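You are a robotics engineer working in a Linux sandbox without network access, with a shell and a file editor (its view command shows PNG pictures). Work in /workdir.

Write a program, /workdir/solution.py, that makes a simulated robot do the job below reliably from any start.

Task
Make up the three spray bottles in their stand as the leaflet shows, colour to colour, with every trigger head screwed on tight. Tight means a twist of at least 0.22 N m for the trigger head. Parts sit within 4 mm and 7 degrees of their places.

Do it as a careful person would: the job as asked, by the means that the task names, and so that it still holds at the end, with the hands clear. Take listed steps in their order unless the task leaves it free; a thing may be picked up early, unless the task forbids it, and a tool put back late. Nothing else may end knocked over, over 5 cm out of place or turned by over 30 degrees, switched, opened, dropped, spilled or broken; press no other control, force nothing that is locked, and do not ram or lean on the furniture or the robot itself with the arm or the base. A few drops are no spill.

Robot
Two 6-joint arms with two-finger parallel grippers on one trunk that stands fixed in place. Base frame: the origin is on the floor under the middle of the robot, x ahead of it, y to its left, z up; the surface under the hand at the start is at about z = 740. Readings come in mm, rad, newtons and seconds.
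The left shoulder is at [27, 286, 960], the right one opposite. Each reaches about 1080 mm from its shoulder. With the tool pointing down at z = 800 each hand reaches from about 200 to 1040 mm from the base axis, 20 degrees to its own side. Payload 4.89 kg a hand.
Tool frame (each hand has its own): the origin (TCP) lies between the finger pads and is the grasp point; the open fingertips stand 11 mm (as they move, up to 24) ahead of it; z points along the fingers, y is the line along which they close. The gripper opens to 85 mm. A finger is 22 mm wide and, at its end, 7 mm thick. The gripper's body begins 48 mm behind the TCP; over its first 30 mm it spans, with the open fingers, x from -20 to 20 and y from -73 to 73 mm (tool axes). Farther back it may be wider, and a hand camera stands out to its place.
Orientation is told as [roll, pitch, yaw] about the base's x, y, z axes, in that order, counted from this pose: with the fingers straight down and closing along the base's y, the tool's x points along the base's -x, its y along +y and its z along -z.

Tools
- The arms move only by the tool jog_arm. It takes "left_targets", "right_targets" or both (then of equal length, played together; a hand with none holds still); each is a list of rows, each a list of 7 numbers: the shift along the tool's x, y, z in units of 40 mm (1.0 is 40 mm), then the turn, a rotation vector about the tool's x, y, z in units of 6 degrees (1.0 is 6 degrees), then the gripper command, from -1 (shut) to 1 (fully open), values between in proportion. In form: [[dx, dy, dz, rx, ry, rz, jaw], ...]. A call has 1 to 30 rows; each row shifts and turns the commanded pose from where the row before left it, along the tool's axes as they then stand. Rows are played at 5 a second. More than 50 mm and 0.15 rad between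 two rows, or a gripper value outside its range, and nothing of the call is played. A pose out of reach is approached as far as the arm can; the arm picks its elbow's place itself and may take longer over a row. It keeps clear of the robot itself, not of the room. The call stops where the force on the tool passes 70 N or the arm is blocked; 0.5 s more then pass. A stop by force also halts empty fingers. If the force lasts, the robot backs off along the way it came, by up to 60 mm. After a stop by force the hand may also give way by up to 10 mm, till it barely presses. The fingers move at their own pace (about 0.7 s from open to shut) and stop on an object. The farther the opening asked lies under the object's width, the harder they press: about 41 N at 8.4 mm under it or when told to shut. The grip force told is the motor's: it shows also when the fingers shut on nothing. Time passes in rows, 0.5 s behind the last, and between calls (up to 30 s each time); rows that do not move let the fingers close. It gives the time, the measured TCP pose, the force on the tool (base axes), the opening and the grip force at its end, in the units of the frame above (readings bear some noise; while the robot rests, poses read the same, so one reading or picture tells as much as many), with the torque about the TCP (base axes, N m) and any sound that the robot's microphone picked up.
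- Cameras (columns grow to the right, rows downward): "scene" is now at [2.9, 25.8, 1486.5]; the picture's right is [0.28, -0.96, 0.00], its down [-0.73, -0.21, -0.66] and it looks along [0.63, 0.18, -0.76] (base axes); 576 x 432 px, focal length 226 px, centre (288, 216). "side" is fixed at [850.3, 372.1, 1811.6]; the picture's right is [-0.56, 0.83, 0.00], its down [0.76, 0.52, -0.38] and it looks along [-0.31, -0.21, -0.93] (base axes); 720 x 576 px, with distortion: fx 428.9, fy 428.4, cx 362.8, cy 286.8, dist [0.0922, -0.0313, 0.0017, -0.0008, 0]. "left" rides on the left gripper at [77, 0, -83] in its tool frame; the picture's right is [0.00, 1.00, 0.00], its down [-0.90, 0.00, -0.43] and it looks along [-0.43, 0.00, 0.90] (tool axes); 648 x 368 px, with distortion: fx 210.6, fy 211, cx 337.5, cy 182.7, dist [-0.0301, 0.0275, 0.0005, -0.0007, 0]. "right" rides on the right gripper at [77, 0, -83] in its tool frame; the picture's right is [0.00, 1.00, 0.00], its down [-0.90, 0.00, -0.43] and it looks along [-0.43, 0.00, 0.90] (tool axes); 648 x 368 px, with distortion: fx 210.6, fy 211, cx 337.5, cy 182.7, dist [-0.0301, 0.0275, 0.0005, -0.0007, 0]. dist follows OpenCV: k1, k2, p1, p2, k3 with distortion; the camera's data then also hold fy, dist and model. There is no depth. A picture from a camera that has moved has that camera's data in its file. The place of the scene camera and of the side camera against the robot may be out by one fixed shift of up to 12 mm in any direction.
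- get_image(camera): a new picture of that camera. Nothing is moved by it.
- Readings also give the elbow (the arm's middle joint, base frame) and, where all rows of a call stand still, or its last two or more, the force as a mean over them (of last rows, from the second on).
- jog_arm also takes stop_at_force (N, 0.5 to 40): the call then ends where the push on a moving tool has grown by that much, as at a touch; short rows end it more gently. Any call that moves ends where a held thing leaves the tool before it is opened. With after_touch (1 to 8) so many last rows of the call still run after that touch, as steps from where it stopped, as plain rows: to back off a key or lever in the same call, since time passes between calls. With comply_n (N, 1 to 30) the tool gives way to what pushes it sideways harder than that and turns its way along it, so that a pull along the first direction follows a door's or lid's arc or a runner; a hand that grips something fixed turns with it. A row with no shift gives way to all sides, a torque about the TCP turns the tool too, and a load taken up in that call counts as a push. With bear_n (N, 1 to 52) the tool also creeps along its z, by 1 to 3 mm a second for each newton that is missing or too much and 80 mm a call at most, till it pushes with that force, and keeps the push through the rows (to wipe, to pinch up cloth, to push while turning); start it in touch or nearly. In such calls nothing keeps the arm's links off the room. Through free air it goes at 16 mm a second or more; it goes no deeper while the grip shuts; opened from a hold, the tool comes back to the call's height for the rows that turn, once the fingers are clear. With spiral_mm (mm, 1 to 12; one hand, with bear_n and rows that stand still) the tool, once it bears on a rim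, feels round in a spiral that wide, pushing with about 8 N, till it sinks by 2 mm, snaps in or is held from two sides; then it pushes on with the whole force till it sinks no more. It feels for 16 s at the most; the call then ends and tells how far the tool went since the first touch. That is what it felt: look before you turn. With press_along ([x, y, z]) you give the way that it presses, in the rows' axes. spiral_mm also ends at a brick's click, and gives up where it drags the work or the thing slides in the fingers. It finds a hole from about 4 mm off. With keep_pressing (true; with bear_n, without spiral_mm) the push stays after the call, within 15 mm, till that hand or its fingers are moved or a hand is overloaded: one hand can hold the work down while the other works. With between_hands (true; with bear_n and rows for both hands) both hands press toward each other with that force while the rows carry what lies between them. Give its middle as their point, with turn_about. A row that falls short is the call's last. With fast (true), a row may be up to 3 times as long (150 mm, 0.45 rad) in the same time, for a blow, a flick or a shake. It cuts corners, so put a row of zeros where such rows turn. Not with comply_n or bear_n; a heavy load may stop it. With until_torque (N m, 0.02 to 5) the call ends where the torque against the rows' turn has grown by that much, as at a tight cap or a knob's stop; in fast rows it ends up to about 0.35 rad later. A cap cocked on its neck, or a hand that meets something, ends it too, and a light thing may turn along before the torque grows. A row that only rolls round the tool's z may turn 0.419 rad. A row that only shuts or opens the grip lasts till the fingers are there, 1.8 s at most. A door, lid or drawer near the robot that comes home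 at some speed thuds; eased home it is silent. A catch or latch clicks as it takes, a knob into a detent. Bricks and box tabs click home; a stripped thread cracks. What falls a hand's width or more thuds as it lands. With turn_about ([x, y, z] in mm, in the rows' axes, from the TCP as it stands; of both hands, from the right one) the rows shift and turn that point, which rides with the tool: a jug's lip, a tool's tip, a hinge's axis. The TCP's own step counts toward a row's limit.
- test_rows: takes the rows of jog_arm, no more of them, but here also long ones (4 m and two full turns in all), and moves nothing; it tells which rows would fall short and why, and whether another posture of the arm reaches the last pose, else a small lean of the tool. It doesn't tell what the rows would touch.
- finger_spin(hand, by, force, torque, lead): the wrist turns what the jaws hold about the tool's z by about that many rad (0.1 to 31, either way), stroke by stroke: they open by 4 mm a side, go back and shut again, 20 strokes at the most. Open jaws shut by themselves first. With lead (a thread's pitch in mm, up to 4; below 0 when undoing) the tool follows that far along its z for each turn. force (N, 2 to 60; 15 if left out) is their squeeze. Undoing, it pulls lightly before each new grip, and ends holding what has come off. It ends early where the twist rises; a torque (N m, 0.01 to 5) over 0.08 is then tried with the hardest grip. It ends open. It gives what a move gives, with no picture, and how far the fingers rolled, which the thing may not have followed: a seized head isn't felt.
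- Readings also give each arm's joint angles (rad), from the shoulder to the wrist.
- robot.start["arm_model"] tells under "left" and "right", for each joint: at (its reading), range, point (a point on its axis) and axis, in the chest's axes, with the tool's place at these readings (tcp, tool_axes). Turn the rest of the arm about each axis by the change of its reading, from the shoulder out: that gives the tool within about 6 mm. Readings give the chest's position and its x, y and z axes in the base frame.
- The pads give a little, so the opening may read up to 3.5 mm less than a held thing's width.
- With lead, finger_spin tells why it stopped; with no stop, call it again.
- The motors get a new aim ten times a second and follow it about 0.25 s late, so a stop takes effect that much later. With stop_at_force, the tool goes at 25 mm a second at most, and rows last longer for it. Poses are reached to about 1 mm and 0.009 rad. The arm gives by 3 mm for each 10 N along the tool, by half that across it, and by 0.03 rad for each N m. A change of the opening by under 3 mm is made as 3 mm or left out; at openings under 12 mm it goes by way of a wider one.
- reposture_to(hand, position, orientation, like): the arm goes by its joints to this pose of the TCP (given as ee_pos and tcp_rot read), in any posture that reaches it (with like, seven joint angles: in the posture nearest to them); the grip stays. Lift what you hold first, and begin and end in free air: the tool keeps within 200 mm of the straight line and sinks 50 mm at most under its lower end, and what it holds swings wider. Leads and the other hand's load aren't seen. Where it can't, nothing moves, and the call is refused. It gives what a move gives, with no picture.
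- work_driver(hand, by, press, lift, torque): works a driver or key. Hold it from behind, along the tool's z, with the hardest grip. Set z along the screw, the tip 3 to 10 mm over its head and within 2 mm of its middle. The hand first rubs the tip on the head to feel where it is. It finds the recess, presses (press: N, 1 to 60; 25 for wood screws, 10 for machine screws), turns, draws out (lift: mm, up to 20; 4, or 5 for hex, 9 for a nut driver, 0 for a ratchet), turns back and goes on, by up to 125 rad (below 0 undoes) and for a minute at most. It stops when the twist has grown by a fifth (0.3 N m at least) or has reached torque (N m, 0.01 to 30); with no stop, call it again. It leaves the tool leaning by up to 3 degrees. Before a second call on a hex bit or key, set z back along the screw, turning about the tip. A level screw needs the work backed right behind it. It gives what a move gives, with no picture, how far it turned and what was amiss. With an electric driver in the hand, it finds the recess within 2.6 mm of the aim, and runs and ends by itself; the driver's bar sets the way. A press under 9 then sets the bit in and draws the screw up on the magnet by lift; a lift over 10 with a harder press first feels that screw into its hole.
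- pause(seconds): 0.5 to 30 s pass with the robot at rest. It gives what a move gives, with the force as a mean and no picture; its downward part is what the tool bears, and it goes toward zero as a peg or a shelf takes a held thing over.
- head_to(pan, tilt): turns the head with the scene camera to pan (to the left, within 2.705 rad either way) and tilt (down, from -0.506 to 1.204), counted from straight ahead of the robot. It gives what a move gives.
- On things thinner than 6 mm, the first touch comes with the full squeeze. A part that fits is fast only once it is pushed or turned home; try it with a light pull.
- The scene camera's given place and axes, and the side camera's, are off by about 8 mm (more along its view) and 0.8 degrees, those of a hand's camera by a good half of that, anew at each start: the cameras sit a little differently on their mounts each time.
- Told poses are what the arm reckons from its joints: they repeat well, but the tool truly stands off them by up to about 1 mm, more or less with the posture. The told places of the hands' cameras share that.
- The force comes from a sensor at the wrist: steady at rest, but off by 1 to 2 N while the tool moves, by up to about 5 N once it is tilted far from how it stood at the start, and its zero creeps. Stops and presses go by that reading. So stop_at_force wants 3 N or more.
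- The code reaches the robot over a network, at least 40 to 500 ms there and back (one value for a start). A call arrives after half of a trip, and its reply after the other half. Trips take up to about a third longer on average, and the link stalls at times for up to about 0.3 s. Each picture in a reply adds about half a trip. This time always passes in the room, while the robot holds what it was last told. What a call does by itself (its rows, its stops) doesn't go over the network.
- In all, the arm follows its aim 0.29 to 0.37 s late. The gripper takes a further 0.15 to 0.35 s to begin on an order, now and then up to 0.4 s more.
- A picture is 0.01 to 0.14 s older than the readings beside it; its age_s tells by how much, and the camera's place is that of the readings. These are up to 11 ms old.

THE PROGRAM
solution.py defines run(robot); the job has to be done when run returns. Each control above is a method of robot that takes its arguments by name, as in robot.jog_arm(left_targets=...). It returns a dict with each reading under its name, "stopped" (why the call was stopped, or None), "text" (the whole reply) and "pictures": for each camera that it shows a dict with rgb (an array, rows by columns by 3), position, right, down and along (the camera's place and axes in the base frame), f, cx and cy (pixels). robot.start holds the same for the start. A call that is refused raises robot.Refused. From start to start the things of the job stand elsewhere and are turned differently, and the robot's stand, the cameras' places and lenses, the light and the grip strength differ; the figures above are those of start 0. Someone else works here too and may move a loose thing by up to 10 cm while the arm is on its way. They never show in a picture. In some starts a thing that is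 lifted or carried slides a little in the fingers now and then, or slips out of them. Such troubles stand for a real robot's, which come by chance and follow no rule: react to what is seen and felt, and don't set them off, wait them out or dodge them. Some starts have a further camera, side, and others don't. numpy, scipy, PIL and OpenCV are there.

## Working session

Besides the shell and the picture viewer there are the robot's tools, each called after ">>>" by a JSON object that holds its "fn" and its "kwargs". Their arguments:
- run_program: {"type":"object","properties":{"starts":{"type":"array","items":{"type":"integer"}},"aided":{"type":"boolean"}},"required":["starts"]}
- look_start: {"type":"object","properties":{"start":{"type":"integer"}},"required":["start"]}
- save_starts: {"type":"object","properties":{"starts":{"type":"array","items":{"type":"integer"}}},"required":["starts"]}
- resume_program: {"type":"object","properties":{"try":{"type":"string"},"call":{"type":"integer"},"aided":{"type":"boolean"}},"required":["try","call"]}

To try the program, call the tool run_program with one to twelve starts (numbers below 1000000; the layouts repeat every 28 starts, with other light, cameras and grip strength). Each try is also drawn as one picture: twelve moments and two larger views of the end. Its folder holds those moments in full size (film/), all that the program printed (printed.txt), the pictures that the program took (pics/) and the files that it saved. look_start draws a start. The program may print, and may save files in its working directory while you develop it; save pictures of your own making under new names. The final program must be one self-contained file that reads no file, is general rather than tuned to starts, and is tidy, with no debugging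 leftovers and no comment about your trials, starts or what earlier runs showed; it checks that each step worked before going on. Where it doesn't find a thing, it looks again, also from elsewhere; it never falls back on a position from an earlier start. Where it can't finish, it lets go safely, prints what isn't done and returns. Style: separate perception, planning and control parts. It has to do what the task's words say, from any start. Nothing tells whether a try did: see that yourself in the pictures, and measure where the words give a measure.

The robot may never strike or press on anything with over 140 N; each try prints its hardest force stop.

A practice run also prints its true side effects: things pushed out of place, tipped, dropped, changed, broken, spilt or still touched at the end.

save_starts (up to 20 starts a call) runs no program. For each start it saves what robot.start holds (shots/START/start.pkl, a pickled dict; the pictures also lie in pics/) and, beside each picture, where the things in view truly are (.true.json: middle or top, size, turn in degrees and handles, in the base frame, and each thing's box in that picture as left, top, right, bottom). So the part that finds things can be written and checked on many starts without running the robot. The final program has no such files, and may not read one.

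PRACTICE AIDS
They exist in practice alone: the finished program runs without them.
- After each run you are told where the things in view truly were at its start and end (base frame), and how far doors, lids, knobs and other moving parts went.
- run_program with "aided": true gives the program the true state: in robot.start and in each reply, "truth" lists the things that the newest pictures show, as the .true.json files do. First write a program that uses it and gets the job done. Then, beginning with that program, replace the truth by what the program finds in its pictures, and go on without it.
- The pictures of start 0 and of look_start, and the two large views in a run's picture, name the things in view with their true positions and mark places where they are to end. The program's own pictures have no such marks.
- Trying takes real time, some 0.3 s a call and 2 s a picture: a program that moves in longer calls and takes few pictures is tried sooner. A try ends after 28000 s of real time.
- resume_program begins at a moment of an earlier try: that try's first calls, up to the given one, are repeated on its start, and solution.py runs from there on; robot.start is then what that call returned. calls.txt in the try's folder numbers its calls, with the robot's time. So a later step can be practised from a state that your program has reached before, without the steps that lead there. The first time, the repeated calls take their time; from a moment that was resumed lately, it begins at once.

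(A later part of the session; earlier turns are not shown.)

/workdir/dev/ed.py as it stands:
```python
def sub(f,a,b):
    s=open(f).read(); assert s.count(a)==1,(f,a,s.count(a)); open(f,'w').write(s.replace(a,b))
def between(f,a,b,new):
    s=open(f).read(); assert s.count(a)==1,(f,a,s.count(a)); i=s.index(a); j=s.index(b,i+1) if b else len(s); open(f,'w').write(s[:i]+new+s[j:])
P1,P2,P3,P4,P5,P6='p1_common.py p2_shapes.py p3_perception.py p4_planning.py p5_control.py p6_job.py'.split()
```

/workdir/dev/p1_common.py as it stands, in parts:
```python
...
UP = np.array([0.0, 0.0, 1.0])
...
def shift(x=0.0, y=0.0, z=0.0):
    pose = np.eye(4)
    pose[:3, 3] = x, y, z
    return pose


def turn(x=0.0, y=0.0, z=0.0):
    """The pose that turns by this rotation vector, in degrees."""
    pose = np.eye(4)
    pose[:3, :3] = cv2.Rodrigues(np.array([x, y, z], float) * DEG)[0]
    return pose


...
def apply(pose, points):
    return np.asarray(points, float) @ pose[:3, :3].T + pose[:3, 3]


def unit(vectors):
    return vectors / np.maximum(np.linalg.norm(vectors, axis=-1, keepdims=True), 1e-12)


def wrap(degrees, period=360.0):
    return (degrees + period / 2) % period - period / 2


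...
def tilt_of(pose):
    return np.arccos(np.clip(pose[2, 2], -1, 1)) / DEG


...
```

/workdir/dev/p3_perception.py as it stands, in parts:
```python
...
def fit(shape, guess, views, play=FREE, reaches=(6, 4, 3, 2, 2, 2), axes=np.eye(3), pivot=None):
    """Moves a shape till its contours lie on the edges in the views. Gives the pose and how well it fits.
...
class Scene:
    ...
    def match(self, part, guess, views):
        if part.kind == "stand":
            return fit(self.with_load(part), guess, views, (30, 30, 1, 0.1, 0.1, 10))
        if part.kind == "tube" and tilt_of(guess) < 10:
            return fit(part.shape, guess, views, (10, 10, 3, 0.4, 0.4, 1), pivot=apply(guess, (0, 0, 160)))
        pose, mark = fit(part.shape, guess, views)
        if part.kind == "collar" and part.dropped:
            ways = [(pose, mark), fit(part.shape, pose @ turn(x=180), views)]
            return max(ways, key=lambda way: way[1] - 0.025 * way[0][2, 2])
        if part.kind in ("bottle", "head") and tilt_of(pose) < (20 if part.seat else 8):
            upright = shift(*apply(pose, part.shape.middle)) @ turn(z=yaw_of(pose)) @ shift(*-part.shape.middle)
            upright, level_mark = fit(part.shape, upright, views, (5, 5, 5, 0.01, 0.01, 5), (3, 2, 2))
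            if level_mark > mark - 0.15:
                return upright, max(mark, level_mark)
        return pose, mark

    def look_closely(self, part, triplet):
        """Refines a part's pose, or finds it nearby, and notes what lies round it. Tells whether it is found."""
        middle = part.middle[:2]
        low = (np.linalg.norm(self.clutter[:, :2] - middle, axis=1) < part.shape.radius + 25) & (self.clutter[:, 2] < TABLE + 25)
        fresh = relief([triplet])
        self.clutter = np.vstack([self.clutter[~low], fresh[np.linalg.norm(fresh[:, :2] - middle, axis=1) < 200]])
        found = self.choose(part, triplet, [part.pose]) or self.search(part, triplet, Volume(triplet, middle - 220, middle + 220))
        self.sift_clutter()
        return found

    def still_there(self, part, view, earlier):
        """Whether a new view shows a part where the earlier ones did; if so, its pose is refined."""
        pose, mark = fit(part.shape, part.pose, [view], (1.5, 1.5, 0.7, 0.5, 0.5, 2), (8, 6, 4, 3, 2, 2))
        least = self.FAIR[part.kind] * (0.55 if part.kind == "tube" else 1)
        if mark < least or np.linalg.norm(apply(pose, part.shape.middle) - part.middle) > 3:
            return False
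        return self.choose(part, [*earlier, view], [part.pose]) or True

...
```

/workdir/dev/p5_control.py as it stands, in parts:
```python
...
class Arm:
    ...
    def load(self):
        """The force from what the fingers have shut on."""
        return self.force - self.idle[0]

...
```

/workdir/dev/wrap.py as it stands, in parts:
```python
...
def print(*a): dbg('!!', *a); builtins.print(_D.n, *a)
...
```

```bash
cd /workdir/dev; cat p5_control.py; sed -n 1,250p p6_job.py
```

```text
# ======================================================================================
# Control
# ======================================================================================

class Trouble(Exception):
    """A step didn't work out; it may be taken again."""


class Blocked(Trouble):
    """A hand can't get somewhere."""


class Failure(Exception):
    """The job can't be finished."""


class Arm:
    """One arm with its gripper and camera: it follows poses, and keeps its latest readings."""

    def __init__(self, robot, side):
        self.robot, self.side = robot, side
        self.kinematics = Kinematics(robot.start["arm_model"][side], np.array(robot.start["chest position"]))
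        self.camera = Camera(robot.start["pictures"][side])
        self.other = None
        self.asked = 85.0
        self.note(robot.start)
        self.idle = self.force, self.torque

    def note(self, reply):
        place, angles, self.opening, self.force, self.torque = (
            np.array(reply[f"{self.side}_{name}"], float) for name in ("ee_pos", "tcp_rot", "opening", "ft_force", "ft_torque"))
        self.pose = tool_pose(place, *angles[::-1] / DEG)
        self.stopped = reply.get("stopped")

    def view(self):
        picture = self.robot.get_image(camera=self.side)["pictures"][self.side]
        view = View(self.camera, picture, self.pose, float(self.opening))
        self.pose = view.tool
        return view

    def views(self, poses):
        """A picture from each of these poses, which lie close together."""
        views = []
        for pose in poses:
            if not self.is_at(pose, 1.5, 0.5):
                self.follow([pose])
            views.append(self.view())
        return views

    def rows(self, poses):
        """The rows that make the steps from each of these poses to the next."""
        return [[*map(float, np.r_[(inverse(a) @ b)[:3, 3] / 40, rotation_between(a, b) / 6]), min(self.asked / 42.5 - 1, 1.0)]
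                for a, b in zip(poses, poses[1:])]

    def jog(self, poses, **options):
        self.note(self.robot.jog_arm(**{f"{self.side}_targets": self.rows(poses)}, **options))

    def can_follow(self, path):
        """Whether the robot finds this path in reach and clear of itself."""
        poses = [path[k] for k in np.unique(np.linspace(0, len(path) - 1, 30).round().astype(int))]
        try:
            return "fall short" not in self.robot.test_rows(**{f"{self.side}_targets": self.rows([self.pose, *poses])})["text"]
        except self.robot.Refused:
            return True

    def follow(self, path, **options):
        """Goes through these poses on straight lines. Tells whether it has arrived."""
        poses = []
        for a, b in zip([self.pose, *path], path):
            count = int(max(np.divide(gap(a, b), (46, 8)))) + 1
            poses += [blend(a, b, (k + 1) / count) for k in range(count)]
        for first in range(0, len(poses), 30):
            batch = poses[first:first + 30]
            self.jog([self.pose, *batch], **options)
            if not self.stopped and not self.is_at(batch[-1], 3, 1.5) and self.is_at(batch[-1], 40, 8):
                self.jog([self.pose, batch[-1]], **options)
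            if self.stopped or not self.is_at(batch[-1], 5, 2):
                return False
        return True

    def is_at(self, pose, millimetres, degrees):
        return all(np.less(gap(self.pose, pose), (millimetres, degrees)))

    def feel_to(self, goal, force=5.0):
        """Goes straight to a goal, slowly at first and at last, till it touches something. Gives the way left."""
        start, length = self.pose, max(gap(self.pose, goal)[0], 0.1)
        stations = np.linspace(0, length, int(length / 2.3) + 2)[1:]
        stations = stations[(stations < 30) | (stations > length - 22)]
        self.follow([blend(start, goal, station / length) for station in stations], stop_at_force=force)
        return gap(self.pose, goal)[0]

    def rise(self, height):
        return self.follow([shift(z=height) @ self.pose])

    def set_opening(self, width):
        if width != self.asked:
            self.asked, self.idle = width, (self.force, self.torque)
            self.jog([self.pose, self.pose])

    @property
    def load(self):
        """The force from what the fingers have shut on."""
        return self.force - self.idle[0]

    @property
    def twisting(self):
        """The clockwise torque on what the fingers have shut on."""
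        return self.torque[2] - self.idle[1][2]

    @property
    def gripping(self):
        return self.opening > self.asked + 2.5

    def holds(self, grip):
        return self.gripping and abs(self.opening - grip.width) < 5


# ======================================================================================
# The job
# ======================================================================================

SURVEY = {
    "right": [(470, -330, 1080, 0, 15, 0), (580, -200, 1090, -80, 10, 0), (720, -300, 1070, 0, 5, -10),
              (720, -60, 1070, 20, 0, 0), (560, -120, 1090, 80, 10, 0), (460, -30, 1080, 10, 15, 10),
              (540, -330, 1080, 80, 0, -10)],
    "left": [(470, 720, 1080, 10, 15, 0), (580, 660, 1090, 80, 10, 0), (700, 720, 1080, 0, 5, 10),
             (600, 560, 1080, -80, 10, 10), (740, 470, 1070, 15, 0, 0), (700, 200, 1070, 0, 5, -10),
             (560, 260, 1090, -80, 10, 0), (470, 150, 1080, 0, 15, 0), (540, 380, 1080, 80, 5, -10),
             (470, 440, 1070, 0, 15, 0)]}
DROPS_IN_FROM = {"bottle": 15, "collar": 12, "tube": 10, "head": 7}
PROBING_STEP = {"bottle": 6, "collar": 4, "tube": 7, "head": 3}
SLIDING_ROOM = {"bottle": 20, "collar": 6, "tube": 0, "head": 28}
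THREAD_ANGLE = 740.0
TIGHTENING_TORQUE = 0.36
JAMMING_TORQUE = 0.25
POCKET_PLAY = 6.0


class Job:
    """The steps of the leaflet, each checked and, where it went wrong, taken again."""

    def __init__(self, robot):
        self.arms = {side: Arm(robot, side) for side in PARKING}
        for arm, other in itertools.permutations(self.arms.values()):
            arm.other = other
        self.scene = Scene()
        self.planner = Planner(self.scene, list(self.arms.values()))
        self.working = None
        self.held = None
        self.pockets = {}

    def do(self):
        scene = self.scene
        self.survey()
        self.read_stand()
        for parts in (scene.bottles.values(), scene.collars, scene.tubes, scene.heads.values()):
            self.fit_all(list(parts))

    # ---- getting about

    def use(self, arm):
        """Makes way for this arm: the other one goes to its parking place, unless it holds something."""
        if self.working not in (None, arm) and not self.working.gripping:
            self.travel(self.working, PARKING[self.working.side])
        self.working = arm

    def held_by(self, arm):
        return self.held if self.held and self.held.arm is arm else None

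    def travel(self, arm, goal, onward=()):
        """Takes a hand, and what it holds, to a pose; only if it could also go on along the onward poses."""
        self.use(arm)
        held = self.held_by(arm)
        spheres = held.spheres if held else hand_spheres(round(float(arm.opening)))
        path = self.planner.route(arm, arm.pose, goal, spheres, held and held.part)
        if path is None or not arm.can_follow([*path, *onward]):
            self.planner.shun(goal)
            raise Blocked("no way there")
        arrived = arm.follow(path)
        self.check_hold()
        if not arrived:
            self.planner.shun(goal)
            arm.rise(25)
            raise Blocked("stopped on the way")

    # ---- looking

    def survey(self):
        """Takes pictures of the whole table with both hands' cameras, from above all that stands on it."""
        for arm in self.arms.values():
            arm.rise(max(1110 - arm.pose[2, 3], 1))
        triplets = []
        for side, stations in SURVEY.items():
            arm, taken = self.arms[side], []
            arm.other.follow([PARKING[arm.other.side]])
            for station in stations:
                taken.append(arm.views(tool_pose(station[:3], *station[3:]) @ TRIPLET))
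            arm.camera.calibrate([view for triplet in taken for view in triplet[:2]])
            for view in itertools.chain(*taken):
                view.settle()
            triplets += taken
            self.working = arm
        self.scene.take_in(triplets, self.scene.parts)
        self.scene.find_spots([triplet[0] for triplet in triplets])

    def look(self, point, distance, arm=None, subject=None, toward=UP):
        """Three pictures of a point, from places next to each other."""
        arms = [arm] if arm else [self.held.arm] if self.held else self.planner.arms
        held = self.held_by(arms[0])
        for _ in range(6):
            found = self.planner.viewpoint(point, distance, arms, held.spheres if held else hand_spheres(85), subject, toward)
            if found is None:
                break
            arm, poses = found
            with contextlib.suppress(Blocked):
                self.travel(arm, poses[0], poses[1:])
                if held:
                    return held.masked(arm.views(poses))
                arm.set_opening(85)
                return arm.views(poses)
        raise Blocked("no place to look from")

    def find(self, part):
        """Looks for a part that isn't where it was: on the seats near that place, then ever farther from it."""
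        scene, near = self.scene, part.last_seen
        with contextlib.suppress(Blocked):
            if self.find_on_seat(part):
                return
        places = sorted(block((330, 560, 790), range(-380, 800, 230), (TABLE,)), key=lambda place: np.linalg.norm(place - near))
        sights = [(np.r_[near[:2], TABLE], side) for side in ((0, 0, 1), (-1, 1, 2), (-1, -1, 2))]
        for place, toward in sights + [(place, UP) for place in places]:
            with contextlib.suppress(Blocked):
                first = self.look(place, 340, toward=np.array(toward))
                scene.take_in([first], [part], (place[:2] - 300, place[:2] + 300))
                if part.pose is not None:
                    other_side = unit((part.middle - first[0].eye) * (1, 1, 0)) + 3 * UP
                    second = self.look(part.middle, 240, subject=part, toward=other_side)
                    if scene.choose(part, first + second, [part.pose]):
                        return
            part.pose = None
        raise Failure(f"the {part.name} is nowhere to be seen")

    def find_on_seat(self, part):
        """Whether a part has dropped onto a seat near where it was lost; it may sit there, or be perched on it."""
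        for seat in self.seats(part):
            targets = self.targets(part, seat)
            if np.linalg.norm((targets[0, :3, 3] - part.last_seen)[:2]) < 70:
                views = self.look(apply(targets[0], part.shape.vertices[-1] * UP), 240)
                if part.kind != "head" and self.scene.sits(part, targets[0], views):
                    part.pose, part.seat, part.done = targets[0], seat, True
                    return True
                turns = targets if part.kind == "head" else targets[:1]
                part.seat = seat
                for height in (-2, 14, 28):
                    if self.scene.choose(part, views, shift(z=height) @ turns, tries=len(turns)):
                        offset = part.pose[:3, 3] - targets[0, :3, 3]
                        on_thread = part.kind == "head" and np.linalg.norm(offset[:2]) < 5 and offset[2] < 6
                        part.seat = seat if on_thread else None
                        return True
                part.seat = None
        return False

    def find_stand(self):
        """Looks where the stand is now, with all that sits in it. Tells how far it has moved."""
        stand = self.scene.stand
        corners = apply(stand.pose, STAND.vertices)
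        for toward in (0, 0, 1), (-1, 1, 2), (-1, -1, 2):
            if self.scene.look_closely(stand, self.look(stand.middle, 400, subject=stand, toward=np.array(toward))):
                return np.abs(apply(stand.pose, STAND.vertices) - corners).max()
        raise Trouble("the stand can't be made out")

    def read_stand(self):
        """Looks at the stand's long sides till its front and the colour of each pocket are plain."""
        stand, views = self.scene.stand, []
        if stand.pose is None:
            self.find(stand)
        for x, side in itertools.product((0, -90, 90), (-1, 1)):
            with contextlib.suppress(Blocked):
                toward = stand.pose[:3, :3] @ (0, side, 1)
                views += self.look(apply(stand.pose, (x, 28 * side, 30)), 280, subject=stand, toward=toward)
            self.scene.choose(stand, views, [stand.pose])
            front, colours, sureness = read_marks(stand.pose, views)
            if sureness > 3:
                break
        stand.pose, self.pockets = front, dict(zip(colours, POCKETS))

    # ---- choosing what to do

    def seats(self, part):
        """What a part can still go on."""
        if part.kind in ("stand", "bottle"):
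            return [self.scene.stand] * (part.kind == "bottle")
        taken = [other.seat for other in self.scene.parts if other.kind == part.kind and other is not part]
        return [bottle for bottle in self.scene.bottles.values()
                if bottle not in taken and (part.kind != "head" or bottle.colour == part.colour)]

    def targets(self, part, seat):
        """The poses in which a part sits on its seat. For a head, the first is the handiest to start its thread from."""
        x = self.pockets[part.colour] if part.kind == "bottle" else 0
        yaws = np.arange(0, 360, 180 if part.kind == "bottle" else 15)
        if part.kind == "head":
            front = 180 * round(yaw_of(inverse(seat.pose) @ self.scene.stand.pose) / 180)
            yaws = front + THREAD_ANGLE - 2 * POCKET_PLAY + yaws
        return np.array([seat.pose @ shift(x, 0, SEAT_HEIGHTS[part.kind]) @ turn(z=yaw) for yaw in yaws])

    def plan(self, part, seat):
        return self.planner.next_move(part, part.pose, seat, part.pose[None] if part.seat else self.targets(part, seat))

    def plan_surely(self, part, seat):
        """The best move whose end the robot itself finds clear of its body."""
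        for _ in range(6):
            move = self.plan(part, seat)
            if move is None or part.seat:
                return move
            self.use(move.arm)
            placing = move.target @ move.grasp
            path = self.planner.route(move.arm, move.arm.pose, shift(z=move.hover) @ placing, move.spheres, part)
            if path is None or move.arm.can_follow([*path, placing]):
                return move
            self.planner.shun(placing)
        return None

    def choose_work(self, parts):
        """The part to fit next and its seat, such that the other parts get seats that suit them too."""
        pairs = [(part, seat) for part in parts for seat in self.seats(part)]
        if parts[0].kind in ("bottle", "head"):
            return min(pairs, key=lambda pair: (not pair[0].seat, pair[0].troubles // 2, tilt_of(pair[0].pose) // 30))
        moves = [self.plan(*pair) for pair in pairs]
        costs = np.reshape([move.cost + 3 * (move.arm is not self.working) if move else 1e3 for move in moves], (len(parts), -1))
        rows, columns = linear_sum_assignment(costs)
        first = np.argmin(costs[rows, columns] + [1e3 * (part.troubles // 2) for part in parts])
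        return pairs[rows[first] * costs.shape[1] + columns[first]]

    def fit_all(self, parts):
        """Puts each of three parts of a kind on its seat."""
        part = None
        for _ in range(30):
            for lost in parts:
                if lost.pose is None:
                    self.find(lost)
            left = [part for part in parts if not part.done]
            if not left:
                return
            if part not in left:
                part, seat = self.choose_work(left)
            try:
                self.advance(part, seat)
            except Trouble as trouble:
                print(f"{part.name}: {trouble}; trying again")
                self.let_go()
                part.troubles += 1
                if part.troubles > 9:
                    break
                part = None
        raise Failure(f"the {parts[0].kind}s could not all be fitted")

    def advance(self, part, seat):
        """Looks at a part closely, and takes it one step on: toward its seat, onto it, or down its thread."""
        move = self.plan(part, seat)
        point = (part.pose @ move.grasp)[:3, 3] if move else part.middle
        for _ in range(2):
            views, before = self.look(point, 200, move and move.arm, part), part.middle
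            if not self.scene.look_closely(part, views):
                part.lose(before)
                raise Trouble("it isn't where it was")
```

```bash
cd /workdir/dev; sed -n 251,560p p6_job.py; cat wrap.py
```

```text
            point = part.middle
            if np.linalg.norm(point - before) < 25:
                break
        move = self.plan_surely(part, seat)
        if move is None:
            self.planner.shun(views[0].tool)
            raise Trouble("no room to take it")
        self.take(move, views)
        if part.seat:
            self.screw_on(move)
        else:
            self.lift(move)
            self.put(move)
            self.release(move)
            if move.seat:
                self.check_seat(move)

    # ---- taking and putting

    def take(self, move, views):
        """Grips a part, after making sure on the way down that it hasn't been moved."""
        arm, part = move.arm, move.part
        grasping = part.pose @ move.grasp
        self.travel(arm, grasping @ shift(z=-STAND_OFF), [grasping, shift(*move.lift[-1]) @ grasping])
        arm.set_opening(move.grip.opening)
        try:
            for back in (32, 0):
                view = arm.view()
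                if not self.scene.still_there(part, view, views):
                    raise Trouble("it has been moved")
                views, grasping = [*views, view], part.pose @ move.grasp
                arm.follow([grasping @ shift(z=(inverse(grasping) @ arm.pose)[2, 3])])
                if arm.feel_to(grasping @ shift(z=-back)) > 4:
                    self.planner.shun(grasping)
                    raise Trouble("the hand met something")
            if arm.stopped:
                arm.follow([arm.pose @ shift(z=-1.5)])
            if not self.scene.still_there(part, arm.view(), views):
                raise Trouble("it isn't between the fingers")
            arm.set_opening(move.grip.squeeze)
            if not arm.holds(move.grip):
                self.planner.shun(grasping)
                raise Trouble("the grip failed")
        except Trouble:
            arm.set_opening(move.grip.opening)
            arm.follow([grasping @ shift(z=-STAND_OFF)])
            raise
        self.held, move.origin = move, part.pose

    def lift(self, move):
        arm, start = move.arm, move.arm.pose
        lifted = arm.follow([shift(*step) @ start for step in move.lift], stop_at_force=20)
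        self.check_hold()
        if not lifted:
            self.planner.shun(start)
            raise Trouble("it is caught on something")
        move.part.turned = 0.0

    def check_hold(self):
        move = self.held
        if move and not move.arm.holds(move.grip):
            self.held = None
            move.part.lose(apply(move.arm.pose @ inverse(move.grasp), move.part.shape.middle), dropped=True)
            move.arm.set_opening(move.grip.opening)
            move.arm.rise(30)
            raise Trouble("it slipped out of the fingers")

    def approach(self, move):
        """Brings the held part high over its target. Gives views of both."""
        arm, resting = move.arm, move.target @ move.grasp
        high, low = (shift(z=move.hover + room) @ resting for room in (SLIDING_ROOM[move.part.kind], 0))
        for way in [[self.planner.peek(move, high), high]] * (move.seat is not None) + [[high], [low]]:
            with contextlib.suppress(Blocked):
                self.travel(arm, way[0], [*way[1:], resting])
                views = arm.views(way)
                self.check_hold()
                return views
        raise Blocked("no way there")

    def inspect(self, move):
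        """Has the other hand's camera look from the side how the part lies between the fingers."""
        arm, part = move.arm, move.part
        part.pose = arm.pose @ inverse(move.grasp)
        sides = [side * arm.pose[:3, 1] + 0.5 * UP for side in (1, -1)]
        with contextlib.suppress(Blocked):
            views = self.look(part.middle - 20 * UP, 260, arm.other, part, sides)
            views = [view.without(gripper_shape(move.grip.width), arm.pose) for view in views]
            tool = self.scene.frame_shown(move.seat, views) @ arm.pose
            move.grasp = held_grasp(part, move.grasp, [view.told_in(tool) for view in views])
        self.use(arm)

    def aim(self, move, warily):
        """Brings the held part just over its target, going by what the cameras show of both."""
        arm, part, seat = move.arm, move.part, move.seat
        plain = part.kind in ("bottle", "collar")
        for _ in range(3):
            views = self.approach(move)
            if plain:
                squash = min((arm.opening + 0.2) / move.grip.width, 1) if part.kind == "bottle" else 1
                move.grasp = held_grasp(part, move.grasp, [view.told_in(view.tool) for view in views], squash)
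            if not seat:
                break
            on_seat = inverse(seat.pose) @ move.target
            moved = not self.scene.sight_seat(seat, move.masked(views)) and self.find_stand() > 5
            move.target = seat.pose @ on_seat
            if not moved:
                break
        else:
            raise Trouble("its seat isn't where it was")
        if not arm.is_at(views[-1].tool, 5, 2):
            self.travel(arm, views[-1].tool)
        if seat and (warily or not plain):
            self.inspect(move)
        arrived = arm.follow([shift(z=move.hover) @ move.target @ move.grasp], stop_at_force=10)
        self.check_hold()
        if not arrived:
            raise Trouble("it can't be brought over its place")

    def put(self, move):
        """Lowers the held part till it rests on its target; where it meets a rim, it is tried all round that place."""
        arm, kind = move.arm, move.part.kind
        slack = DROPS_IN_FROM[kind] if move.seat else 11
        rings = [apply(shift(), lathe((radius * PROBING_STEP[kind], 0))[first::5][:6]) for radius, first in ((1, 0), (1.75, 2))]
        rounds = [[offset] for offset in rings[0]] if kind == "tube" else rings
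        for attempt, offsets in enumerate([[], []] + rounds * (move.seat is not None)):
            self.aim(move, attempt > 0)
            resting_tool = move.target @ move.grasp
            for x, y, _ in offsets if len(offsets) else [np.zeros(3)]:
                if x or y:
                    arm.follow([shift(x, y, move.hover) @ resting_tool])
                arm.feel_to(shift(x, y, -3) @ resting_tool)
                self.check_hold()
                if arm.pose[2, 3] < resting_tool[2, 3] + slack:
                    return
                arm.rise(resting_tool[2, 3] + move.hover - arm.pose[2, 3])
        raise Trouble("it doesn't go in")

    def release(self, move):
        """Opens the fingers and draws the hand back."""
        arm, part = move.arm, move.part
        part.pose, self.held = arm.pose @ inverse(move.grasp), None
        arm.set_opening(move.grip.opening)
        arm.follow([arm.pose @ shift(z=-STAND_OFF)])

    def check_seat(self, move):
        """Makes sure that a part has stayed on its seat."""
        part, scene = move.part, self.scene
        part.pose, top = move.target, apply(move.target, part.shape.vertices[-1] * UP)
        if not (scene.sits(part, move.target, [move.arm.view()]) or scene.sits(part, move.target, self.look(top, 220))):
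            part.lose(top, dropped=True)
            raise Trouble("it isn't plainly on its seat")
        part.seat, part.done = move.seat, part.kind != "head"

    def let_go(self):
        """Puts a part that is still in the hand back where it came from, or else gently down where it is."""
        move = self.held
        if move and not move.part.seat:
            move.target, move.seat = move.origin, None
            try:
                self.put(move)
            except Trouble:
                if self.held:
                    underside = apply(move.arm.pose @ inverse(move.grasp), move.part.shape.vertices)[:, 2].min()
                    move.arm.feel_to(shift(z=TABLE - underside) @ move.arm.pose, 4)
        if self.held:
            self.release(move)

    # ---- screwing

    def twist(self, move, angle, step, pitch=THREAD_PITCH, **options):
        """Turns the held head about its neck and along its thread, giving way to its push; below zero is on."""
        arm, head = move.arm, move.part
        before, turned = head.pose, head.turned
        give = np.clip(0.12 * (arm.load - np.clip(arm.load, -1.5, 1.5)), -1, 1)

        def pose(by):
            sunk = np.clip([turned, turned - by], 0, THREAD_ANGLE) * pitch / 360
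            return shift(*give + (sunk[0] - sunk[1]) * UP) @ before @ turn(z=by)

        poses = [before, *map(pose, np.linspace(0, angle, int(abs(angle) / step) + 2)[1:])]
        arm.jog(np.array(poses) @ move.grasp, **options)
        by = angle / 2 + wrap(yaw_of(arm.pose @ inverse(move.grasp)) - yaw_of(before) - angle / 2)
        head.pose, head.turned = pose(by), turned - by
        self.check_hold()

    def regrip(self, move, sense):
        """Lets go of a head on its neck, turns the hand back by half a turn and takes the head again."""
        arm, head = move.arm, move.part
        arm.set_opening(move.grip.opening)
        self.held = None
        arm.follow([shift(z=48) @ head.pose @ turn(z=-sense * angle) @ move.grasp for angle in (0, 90, 180)])
        move.grasp = turn(z=180) @ move.grasp
        if arm.feel_to(head.pose @ move.grasp) > 3:
            arm.rise(STAND_OFF)
            raise Trouble("the hand met something")
        arm.set_opening(move.grip.squeeze)
        self.held = move

    def unscrew(self, move):
        """Turns a head back to the start of its thread, and on till that jams its bottle in the pocket."""
        arm, head, running = move.arm, move.part, True
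        while head.turned > -30:
            room = self.planner.twist_room(arm, 1) - 3
            if room < 3:
                self.regrip(move, 1)
            elif head.turned > THREAD_ANGLE - 25:
                self.twist(move, min(room, 30), 2)
            elif running and head.turned > 20:
                self.twist(move, min(room, head.turned - 15, 230), 8, until_torque=JAMMING_TORQUE)
                running = not arm.stopped
            elif arm.twisting > -JAMMING_TORQUE:
                self.twist(move, 1.2, 2)
            else:
                break
        head.turned = 0.0
        return arm.twisting <= -JAMMING_TORQUE

    def set_on_anew(self, move, angle):
        """Lifts a head off its jammed bottle, turns it by this angle and lowers it onto the thread again."""
        arm, head = move.arm, move.part
        resting = head.pose
        head.pose = shift(z=9) @ resting
        arm.follow([blend(resting, head.pose, share) @ move.grasp for share in (0.2, 0.5, 1)])
        for _ in range(2):
            self.twist(move, angle / 2, 8, pitch=0, until_torque=JAMMING_TORQUE)
        head.pose, head.turned = shift(z=-9) @ head.pose, 0.0
        arm.feel_to(shift(z=-2) @ head.pose @ move.grasp, 4)

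    def start_thread(self, move):
        """Brings a head to the start of its thread, turned such that its nozzle will end at the front."""
        head, start = move.part, yaw_of(self.scene.stand.pose) + THREAD_ANGLE - POCKET_PLAY
        for attempt in range(5):
            engaged = self.unscrew(move)
            angle = wrap(start - yaw_of(head.pose))
            if engaged and abs(angle) < 2.5 + attempt:
                return
            ways = [way - 2 for way in (angle, angle - np.copysign(360, angle))
                    if abs(way) < self.planner.twist_room(move.arm, np.sign(way)) - 6]
            if ways:
                self.set_on_anew(move, ways[0])
            else:
                self.twist(move, -3, 2)
                self.regrip(move, np.sign(angle))
        raise Trouble("its thread doesn't bite")

    def tighten(self, move):
        """Runs a head down its thread, then turns it by small steps till the torque at rest is enough."""
        arm, head, running = move.arm, move.part, True
        while arm.twisting < TIGHTENING_TORQUE:
            room, ahead = self.planner.twist_room(arm, -1) - 3, THREAD_ANGLE - 20 - head.turned
            if ahead < -230:
                raise Trouble("it doesn't run down its thread")
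            if room < 8:
                self.regrip(move, -1)
            elif running and ahead > 5:
                self.twist(move, -min(room, ahead, 230), 8, until_torque=0.15)
                running = not arm.stopped
            else:
                self.twist(move, -2.5 if arm.twisting < 0.1 else -1, 3)

    def screw_on(self, move):
        """Screws a head on tight and turns its bottle straight. If the nozzle isn't at the front, it is to be done again."""
        head = move.part
        self.start_thread(move)
        self.tighten(move)
        turned, askew = head.turned, wrap(yaw_of(head.pose) + POCKET_PLAY - yaw_of(self.scene.stand.pose))
        self.twist(move, POCKET_PLAY - np.clip(askew / 2, -3, 3), 1.5, pitch=0)
        head.turned, move.target = turned, head.pose
        self.release(move)
        if turned < THREAD_ANGLE - 120:
            raise Trouble("it has jammed on its thread")
        self.check_seat(move)
        head.rounds += 1
        head.done = abs(askew) < 6 or head.rounds > 2

    # ---- ending

    def finish(self):
        """Lets go of what is held, takes the hands away and tells what isn't done."""
        with contextlib.suppress(Trouble):
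            self.let_go()
            self.use(None)
        left = [part.name for part in self.scene.parts[1:] if not part.done]
        print("Not done: " + ", ".join(left) if left else "All three bottles are made up.")


def run(robot):
    job = Job(robot)
    try:
        job.do()
    except (Failure, Trouble, robot.Refused) as problem:
        print("Giving up:", problem)
    job.finish()


# ---- development wrapper (not part of the final program)
import pickle, time, traceback, builtins, os, glob
np.set_printoptions(suppress=True, linewidth=200, precision=2)
_KEY = {'stand': 'bottle stand', 'collar': 'warning collar', 'tube': 'dip tube', 'head': 'trigger head', 'red': 'washroom refill bottle', 'blue': 'glass refill bottle', 'green': 'counter refill bottle'}
class _D: lines = []; log = []; truth = []; t = 0; echo = False; n = 0; pre = []
def dbg(*a):
    s = '%d %.0f ' % (_D.n, _D.t) + ' '.join(str(x) for x in a); _D.lines.append(s)
    if _D.echo: builtins.print(s)
def print(*a): dbg('!!', *a); builtins.print(_D.n, *a)
class Rec:
    def __init__(s, robot):
        s.robot, s.start, s.Refused = robot, robot.start, robot.Refused
        _D.log.append(('start', {}, robot.start)); _D.log += _D.pre
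    def __getattr__(s, name):
        def call(**kw):
            try: r = getattr(s.robot, name)(**kw)
            except s.Refused as e:
                _D.log.append((name, kw, str(e))); dbg('REFUSED', name, e); raise
            q = dict(r); q['pictures'] = {k: {a: b for a, b in p.items() if a != 'rgb'} for k, p in (r.get('pictures') or {}).items()}
            _D.log.append((name, kw, q)); _D.t = r.get('t', _D.t); _D.n += 1
            if name == 'get_image': _D.truth = r.get('truth') or []
            if name == 'test_rows' and 'fall short' in r['text']: dbg('test_rows', r['text'][:220].replace('\n', ' '))
            if name == 'jog_arm':
                side = 'left' if 'left_targets' in kw else 'right'; o = {k: v for k, v in kw.items() if 'targets' not in k and k != 'press_along'}
                if r['stopped'] or r.get('heard') or 'spiral_mm' in o:
                    dbg('  jog', side[0], len(kw[side + '_targets']), o, r[side + '_ee_pos'], 'yaw %.1f' % np.degrees(r[side + '_tcp_rot'][2]), 'F', r[side + '_ft_force'], 'Tz', r[side + '_ft_torque'][2], 'o', r[side + '_opening'], (r['stopped'] or '')[:60], r.get('heard') or '')
            return r
        return call
def _err(part, pose):
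    T = [t for t in _D.truth if t['name'] == _KEY.get(part.kind, _KEY.get(part.colour))]
    if pose is None: return 'None'
    m = apply(pose, part.shape.middle); s = '%s y%.0f t%.0f' % (m.round(1), yaw_of(pose), tilt_of(pose))
    if T:
        t = min(T, key=lambda t: np.linalg.norm(m - t['centre'])); s += ' err %s (y%.0f t%.0f)' % ((m - t['centre']).round(1), t['yaw'], t['tilt'])
    return s
def _hook(cls, name, after=None, before=None):
    f = getattr(cls, name)
    def g(*a, **k):
        if before: before(*a, **k)
        r = f(*a, **k)
        try:
            if after: after(r, *a, **k)
        except Exception as e: dbg('hook failed', name, e)
        return r
    setattr(cls, name, g)
_fit = fit; _marks = []
def fit(*a, **k):
    r = _fit(*a, **k); _marks.append(r[1]); return r
_clear = lambda *a, **k: _marks.clear()
_mk = lambda: ' '.join('%.2f' % m for m in (_marks if len(_marks) < 5 else [_marks[0], max(_marks)])) + (' (%d fits)' % len(_marks) if len(_marks) > 4 else '')
_hook(Scene, 'look_closely', lambda r, s, p, t: dbg('close', p.name, r, _mk(), _err(p, p.pose)), _clear)
_hook(Scene, 'still_there', lambda r, s, p, v, e: dbg(' still', r, _mk(), _err(p, p.pose)), _clear)
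_hook(Scene, 'sight_seat', lambda r, s, p, v: dbg(' seat', p.name, r, _mk(), _err(p, p.pose)), _clear)
_hook(Scene, 'sits', lambda r, s, p, t, v: dbg(' sits', r, _mk(), _err(p, t)), _clear)
_hook(Scene, 'take_in', lambda r, s, *a: dbg('take_in', 'missing', [p.name for p in s.parts if p.pose is None], len(s.clutter)))
_hook(Job, 'read_stand', lambda r, s: dbg('stand', s.pockets, _err(s.scene.stand, s.scene.stand.pose)))
_hook(Job, 'take', None, lambda s, m, v: dbg('PICK', m.part.name, m.arm.side, 'g%d L%.0f cost %.1f' % (GRIPS[m.part.kind].index(m.grip), 180 - tilt_of(m.grasp), m.cost), '->', m.seat.name if m.seat else m.target[:2, 3].round(), 'SLIDE' * (len(m.lift) > 1)))
_hook(Job, 'put', lambda r, s, m: dbg(' put', 'o %.1f' % m.arm.opening, 'rel target', ((m.arm.pose @ inverse(m.grasp))[:3, 3] - m.target[:3, 3]).round(1)))
_hook(Job, 'find', None, lambda s, p: dbg('FIND', p.name, p.last_seen.round()))
_hook(Job, 'twist', lambda r, s, m, a, *k, **o: dbg('  twist %.1f yaw %.1f turned %.1f Tz %.3f F %s dz %.1f o %.1f' % (a, yaw_of(m.part.pose), m.part.turned, m.arm.twisting, m.arm.load, (m.arm.pose @ inverse(m.grasp))[2, 3] - m.part.pose[2, 3], m.arm.opening)))
_hook(Job, 'screw_on', lambda r, s, m: dbg('SCREWED', m.part.name, 'turned %.1f' % m.part.turned, m.part.done, _err(m.part, m.part.pose)))
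_hook(Job, 'set_on_anew', None, lambda s, m, a: dbg(' ANEW %.1f' % a))
def _checkpoint(s, part, seat):
    sc = s.scene; ix = lambda p: None if p is None else sc.parts.index(p)
    parts = [{k: (ix(v) if k == 'seat' else v) for k, v in vars(p).items() if k != 'shape'} for p in sc.parts]
    cams = {k: (a.camera.correction, a.camera.gain, a.camera.mount, a.asked) for k, a in s.arms.items()}
    pickle.dump((parts, sc.clutter.astype(np.float32), sc.spots, cams, s.planner.shunned, s.pockets, s.working and s.working.side), open('ck_%d.pkl' % _D.n, 'wb'))
    dbg('CK', part.name)
def _restore(s, f):
    sc = s.scene; parts, c, sc.spots, cams, s.planner.shunned, s.pockets, *_, w = pickle.load(open(f, 'rb')); sc.clutter = c.astype(float)
    for p, q in zip(sc.parts, parts): vars(p).update(q); p.seat = None if p.seat is None else sc.parts[p.seat]; p.dropped |= p.troubles > 0; p.troubles = 0
    for k, a in s.arms.items(): a.camera.correction, a.camera.gain, a.camera.mount, a.asked = cams[k]
    s.working = s.arms.get(w)
_hook(Job, 'advance', None, _checkpoint)
_hook(Job, '__init__', lambda r, s, *a: setattr(_D, 'job', s))
_hook(Scene, 'frame_shown', lambda r, s, p, v: dbg(' frame', _mk(), (apply(r, p.pose[:3, 3]) - p.pose[:3, 3]).round(1), 'sight', v[0].pose[:3, 2], 'y', _D.job.held.arm.pose[:3, 1]), _clear)
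_held, _rm = held_grasp, read_marks
def held_grasp(part, grasp, views, *a):
    _marks.clear(); r = _held(part, grasp, views, *a)
    dbg(' held', _mk(), 'd %s %s %s' % ((inverse(r) @ grasp)[:3, 3].round(1), rotation_between(r, grasp).round(1), _err(part, _D.job.held.arm.pose @ inverse(r))))
    _D.log.append(('held', {'n': _D.n, 'kind': part.kind, 'colour': part.colour, 'grasp': grasp, 'tool': _D.job.held.arm.pose, 'seat': _D.job.held.seat and _D.job.held.seat.pose, 'views': [v.pose for v in views], 'a': a}, 'note')); return r
def read_marks(*a):
    r = _rm(*a); dbg('marks', r[1], '%.1f' % r[2]); return r
_run = run
def run(robot):
    t = time.time()
    if robot.start.get('t', 1) > 0.5:
        def off(line):
            name, n = line.split(); return abs(float(open('/workdir/runs/%s/calls.txt' % name).read().split('\n' + n + ' ')[1].split()[0]) - robot.start['t'])
        name, n = min(open('/workdir/dev/resume.txt'), key=off).split(); d = '/workdir/runs/' + name; _D.n = int(n)
        log = pickle.load(open(d + '/log.pkl', 'rb')); robot.start = log[0][2]; _D.pre = log[1:]
        _D.pre = [e for e in log[1:] if not isinstance(e[2], str)][:_D.n]; now = [e[2] for e in _D.pre]; open('base.txt', 'w').write(name); now = next(r for r in now[::-1] if 'left_ee_pos' in r)
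        def again(s):
            _restore(s, '%s/ck_%s.pkl' % (d, n))
            for a in s.arms.values(): a.note(now)
        Job.survey, Job.read_stand = again, lambda s: None
    try: _run(Rec(robot))
    except Exception: print(''.join(l[:130] + '\n' for l in traceback.format_exc().split('\n') if '~' not in l and '^' not in l)[-700:])
    finally:
        builtins.print('calls', _D.n, 'robot s', round(_D.t), 'real s', round(time.time() - t))
        if not _D.echo:
            open('dbg.txt', 'w').write('\n'.join(_D.lines) + '\n'); pickle.dump(_D.log, open('log.pkl', 'wb'))
```

```bash
cd /workdir; grep -v "twist\|stopped in row" runs/027_start54/dbg.txt | cut -c1-185 | head -70
```

```text
520 0 CK collar
530 988 close collar True 0.04 0.74 [516.6 238.8 748.6] y-179 t178 err [-0.4 -0.2  2.6] (y96 t180)
531 988 PICK collar left g2 L135 cost 6.8 -> [549. 112.] 
535 1000  still True 0.46 0.72 0.61 [517.1 238.7 746.6] y-153 t178 err [ 0.1 -0.3  0.6] (y96 t180)
538 1008  still True 0.66 0.69 0.57 [517.  238.8 746.4] y-116 t178 err [ 0.  -0.2  0.4] (y96 t180)
542 1015  still True 0.59 0.66 0.55 [516.9 238.8 746.3] y-93 t179 err [-0.1 -0.2  0.3] (y96 t180)
547 1027  held 0.12 0.68 (11 fits) d [ 0.9 -0.2  5.8] [ 0.  -0.5 -0. ] [547.5 117.7 812.1] y-50 t66 err [ 0.5 -1.3  1.1] (y-154 t68)
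549 1033  put o 42.3 rel target [ 1.3  0.1 -1.8]
551 1036 CK collar
559 1047 close collar True 0.00 0.81 (12 fits) [552.9 170.2 750.5] y-81 t176 err [ 0.9 -0.8  4.5] (y154 t180)
566 1055 close collar True 0.77 0.76 [552.8 170.3 748.5] y45 t173 err [ 0.8 -0.7  2.5] (y154 t180)
567 1055 PICK collar left g2 L135 cost 5.6 -> [549. 112.] 
571 1068  still True 0.51 0.71 0.55 [552.9 170.2 746.5] y56 t178 err [ 0.9 -0.8  0.5] (y154 t180)
574 1075  still True 0.52 0.66 0.51 [553.  170.2 746.3] y52 t179 err [ 1.  -0.8  0.3] (y154 t180)
577 1081  still False 0.20 [553.  170.2 746.3] y52 t179 err [ 1.  -0.8  0.3] (y154 t180)
578 1083 !! collar: it isn't between the fingers; trying again
578 1083 CK collar
586 1101 close collar True 0.78 0.78 [553.  170.3 749.5] y113 t174 err [ 1.  -0.7  3.5] (y154 t180)
587 1101 PICK collar left g2 L135 cost 5.5 -> [549. 112.] 
591 1114  still False 0.46 [553.  170.3 749.5] y113 t174 err [ 1.  -0.7  3.5] (y154 t180)
592 1116 !! collar: it has been moved; trying again
592 1116 CK collar
600 1133 close collar True 0.79 0.78 [552.9 170.4 749.3] y92 t175 err [ 0.9 -0.6  3.3] (y154 t180)
601 1133 PICK collar left g2 L135 cost 5.5 -> [549. 112.] 
605 1146  still False 0.47 [552.9 170.4 749.3] y92 t175 err [ 0.9 -0.6  3.3] (y154 t180)
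606 1148 !! collar: it has been moved; trying again
606 1148 CK collar
614 1165 close collar True 0.80 0.79 [552.9 170.4 749.6] y107 t174 err [ 0.9 -0.6  3.6] (y154 t180)
615 1165 PICK collar left g2 L135 cost 5.5 -> [549. 112.] 
619 1178  still False 0.49 [552.9 170.4 749.6] y107 t174 err [ 0.9 -0.6  3.6] (y154 t180)
620 1180 !! collar: it has been moved; trying again
620 1180 CK collar
629 1198 close collar True 0.81 0.81 [552.9 170.4 749.9] y101 t175 err [ 0.9 -0.6  3.9] (y154 t180)
630 1198 PICK collar left g2 L135 cost 5.6 -> [549. 112.] 
634 1211  still False 0.52 [552.9 170.4 749.9] y101 t175 err [ 0.9 -0.6  3.9] (y154 t180)
635 1213 !! collar: it has been moved; trying again
635 1213 CK collar
643 1231 close collar True 0.78 0.79 [552.9 170.4 749.4] y115 t175 err [ 0.9 -0.6  3.4] (y154 t180)
644 1231 PICK collar left g2 L135 cost 5.6 -> [549. 112.] 
648 1243  still False 0.54 [552.9 170.4 749.4] y115 t175 err [ 0.9 -0.6  3.4] (y154 t180)
649 1245 !! collar: it has been moved; trying again
649 1245 CK collar
657 1264 close collar True 0.77 0.78 [552.8 170.5 749.9] y120 t174 err [ 0.8 -0.5  3.9] (y154 t180)
658 1264 PICK collar left g2 L135 cost 5.6 -> [549. 112.] 
662 1277  still False 0.49 [552.8 170.5 749.9] y120 t174 err [ 0.8 -0.5  3.9] (y154 t180)
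663 1279 !! collar: it has been moved; trying again
663 1279 CK collar
672 1298 close collar True 0.79 0.82 [552.8 170.4 750.1] y96 t174 err [ 0.8 -0.6  4.1] (y154 t180)
673 1298 PICK collar left g2 L135 cost 5.5 -> [549. 112.] 
677 1312  still False 0.44 [552.8 170.4 750.1] y96 t174 err [ 0.8 -0.6  4.1] (y154 t180)
678 1314 !! collar: it has been moved; trying again
678 1314 CK collar
686 1332 close collar True 0.81 0.81 [552.9 170.4 749.7] y91 t174 err [ 0.9 -0.6  3.7] (y154 t180)
687 1332 PICK collar left g2 L135 cost 5.6 -> [549. 112.] 
691 1345  still False 0.45 [552.9 170.4 749.7] y91 t174 err [ 0.9 -0.6  3.7] (y154 t180)
692 1347 !! collar: it has been moved; trying again
692 1347 CK collar
700 1364 close collar True 0.80 0.79 [552.7 170.4 749.6] y85 t174 err [ 0.7 -0.6  3.6] (y154 t180)
701 1364 PICK collar left g2 L135 cost 5.5 -> [549. 112.] 
705 1377  still False 0.45 [552.7 170.4 749.6] y85 t174 err [ 0.7 -0.6  3.6] (y154 t180)
706 1379 !! collar: it has been moved; trying again
706 1379 !! Giving up: the collars could not all be fitted
708 1385 !! Not done: red head, blue head, green head, collar, tube, tube, tube
```

View /workdir/runs/027_start54/film.png

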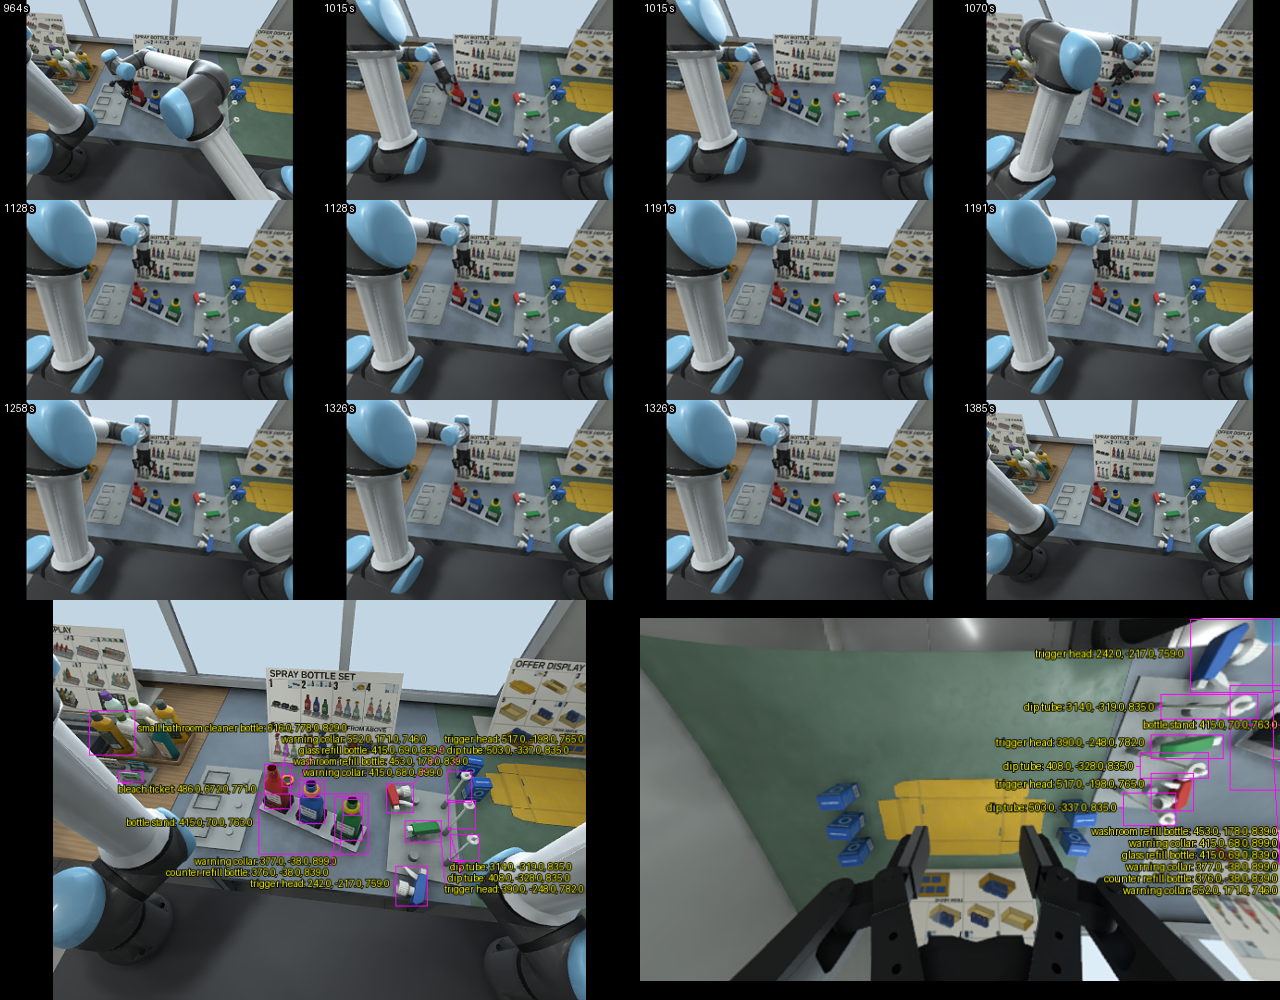

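```bash
cd /workdir/dev; cat ed.py; python - <<'E'
from ed import *
between(P3,'''        if part.kind == "collar" and part.dropped:''','''    def look_closely''','''        if part.kind == "collar" and part.dropped:
            ways = [(pose, mark), fit(part.shape, pose @ turn(x=180), views)]
            pose, mark = max(ways, key=lambda way: way[1] - 0.025 * way[0][2, 2])
        lean, middle = wrap(tilt_of(pose), 180), apply(pose, part.shape.middle)
        if abs(lean) < (20 if part.seat else 8):
            level = shift(*middle) @ turn(*lean * unit(np.cross(pose[:3, 2], UP))) @ shift(*-middle) @ pose
            level, level_mark = fit(part.shape, level, views, (5, 5, 5, 0.01, 0.01, 5), (3, 2, 2))
            if level_mark > mark - 0.15:
                return level, max(mark, level_mark)
        return pose, mark

''')
sub(P3,'''        least = self.FAIR[part.kind] * (0.55 if part.kind == "tube" else 1)
        if mark < least or np.linalg.norm(apply(pose, part.shape.middle) - part.middle) > 3:''','''        leniency = 1 + min(part.troubles, 3) / 3
        least = self.FAIR[part.kind] * (0.55 if part.kind == "tube" else 1) / leniency
        if mark < least or np.linalg.norm(apply(pose, part.shape.middle) - part.middle) > 3 * leniency:''')
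E
grep -n "def match" -A22 p3_perception.py
python - <<'E'
import pickle,numpy as np
np.set_printoptions(suppress=True,precision=2,linewidth=200)
L=[e for e in pickle.load(open('/workdir/runs/027_start54/log.pkl','rb')) if not isinstance(e[2],str)]
for n in range(543,553):
    nm,kw,r=L[n]; print(n,nm,r.get('t'),r.get('left_ee_pos'),np.degrees(r.get('left_tcp_rot',[0,0,0])),r.get('left_opening'),r.get('left_ft_force'),r.get('heard'),[ (t['centre'],t['tilt']) for t in r.get('truth',[]) if 'collar' in t['name'] and t['centre'][2]<880])
E
```

```text
def sub(f,a,b):
    s=open(f).read(); assert s.count(a)==1,(f,a,s.count(a)); open(f,'w').write(s.replace(a,b))
def between(f,a,b,new):
    s=open(f).read(); assert s.count(a)==1,(f,a,s.count(a)); i=s.index(a); j=s.index(b,i+1) if b else len(s); open(f,'w').write(s[:i]+new+s[j:])
P1,P2,P3,P4,P5,P6='p1_common.py p2_shapes.py p3_perception.py p4_planning.py p5_control.py p6_job.py'.split()
530:    def match(self, part, guess, views):
531-        if part.kind == "stand":
532-            return fit(self.with_load(part), guess, views, (30, 30, 1, 0.1, 0.1, 10))
533-        if part.kind == "tube" and tilt_of(guess) < 10:
534-            return fit(part.shape, guess, views, (10, 10, 3, 0.4, 0.4, 1), pivot=apply(guess, (0, 0, 160)))
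535-        pose, mark = fit(part.shape, guess, views)
536-        if part.kind == "collar" and part.dropped:
537-            ways = [(pose, mark), fit(part.shape, pose @ turn(x=180), views)]
538-            pose, mark = max(ways, key=lambda way: way[1] - 0.025 * way[0][2, 2])
539-        lean, middle = wrap(tilt_of(pose), 180), apply(pose, part.shape.middle)
540-        if abs(lean) < (20 if part.seat else 8):
541-            level = shift(*middle) @ turn(*lean * unit(np.cross(pose[:3, 2], UP))) @ shift(*-middle) @ pose
542-            level, level_mark = fit(part.shape, level, views, (5, 5, 5, 0.01, 0.01, 5), (3, 2, 2))
543-            if level_mark > mark - 0.15:
544-                return level, max(mark, level_mark)
545-        return pose, mark
546-
547-    def look_closely(self, part, triplet):
548-        """Refines a part's pose, or finds it nearby, and notes what lies round it. Tells whether it is found."""
549-        middle = part.middle[:2]
550-        low = (np.linalg.norm(self.clutter[:, :2] - middle, axis=1) < part.shape.radius + 25) & (self.clutter[:, 2] < TABLE + 25)
551-        fresh = relief([triplet])
552-        self.clutter = np.vstack([self.clutter[~low], fresh[np.linalg.norm(fresh[:, :2] - middle, axis=1) < 200]])
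543 jog_arm 1017.5 [524.5, 247.8, 771.5] [  -0.06  -43.2  -136.36] 42.3 [0.1, 0.0, 2.5] None [([517.0, 239.0, 746.0], 180)]
544 jog_arm 1019.7 [524.2, 246.7, 801.0] [   0.11  -43.2  -136.48] 42.3 [-0.4, -0.2, -0.1] None [([516.0, 238.0, 775.0], 180)]
545 test_rows None None [0. 0. 0.] None None None [([516.0, 238.0, 775.0], 180)]
546 jog_arm 1027.0 [551.8, 90.3, 811.9] [  0.23  69.1  -80.1 ] 42.3 [-1.3, -1.1, 0.6] None [([547.0, 118.0, 811.0], 68)]
547 get_image None None [0. 0. 0.] None None None [([547.0, 119.0, 811.0], 68)]
548 jog_arm 1029.0 [553.2, 84.6, 806.7] [  0.    69.61 -79.7 ] 42.3 [-1.2, -1.1, 0.9] None [([548.0, 113.0, 806.0], 67)]
549 jog_arm 1033.1 [555.3, 84.6, 775.5] [  0.11  69.61 -80.1 ] 42.3 [-1.4, -1.5, 0.2] None [([551.0, 113.0, 775.0], 67)]
550 jog_arm 1034.8 [555.3, 84.5, 775.6] [  0.11  69.61 -80.1 ] 55.1 [-1.3, -1.4, 0.2] None [([552.0, 171.0, 746.0], 180)]
551 jog_arm 1036.3 [568.1, 10.5, 802.8] [  0.11  69.39 -80.21] 55.1 [-1.4, -1.3, 0.4] None [([552.0, 171.0, 746.0], 180)]
552 test_rows None None [0. 0. 0.] None None None [([552.0, 171.0, 746.0], 180)]
```

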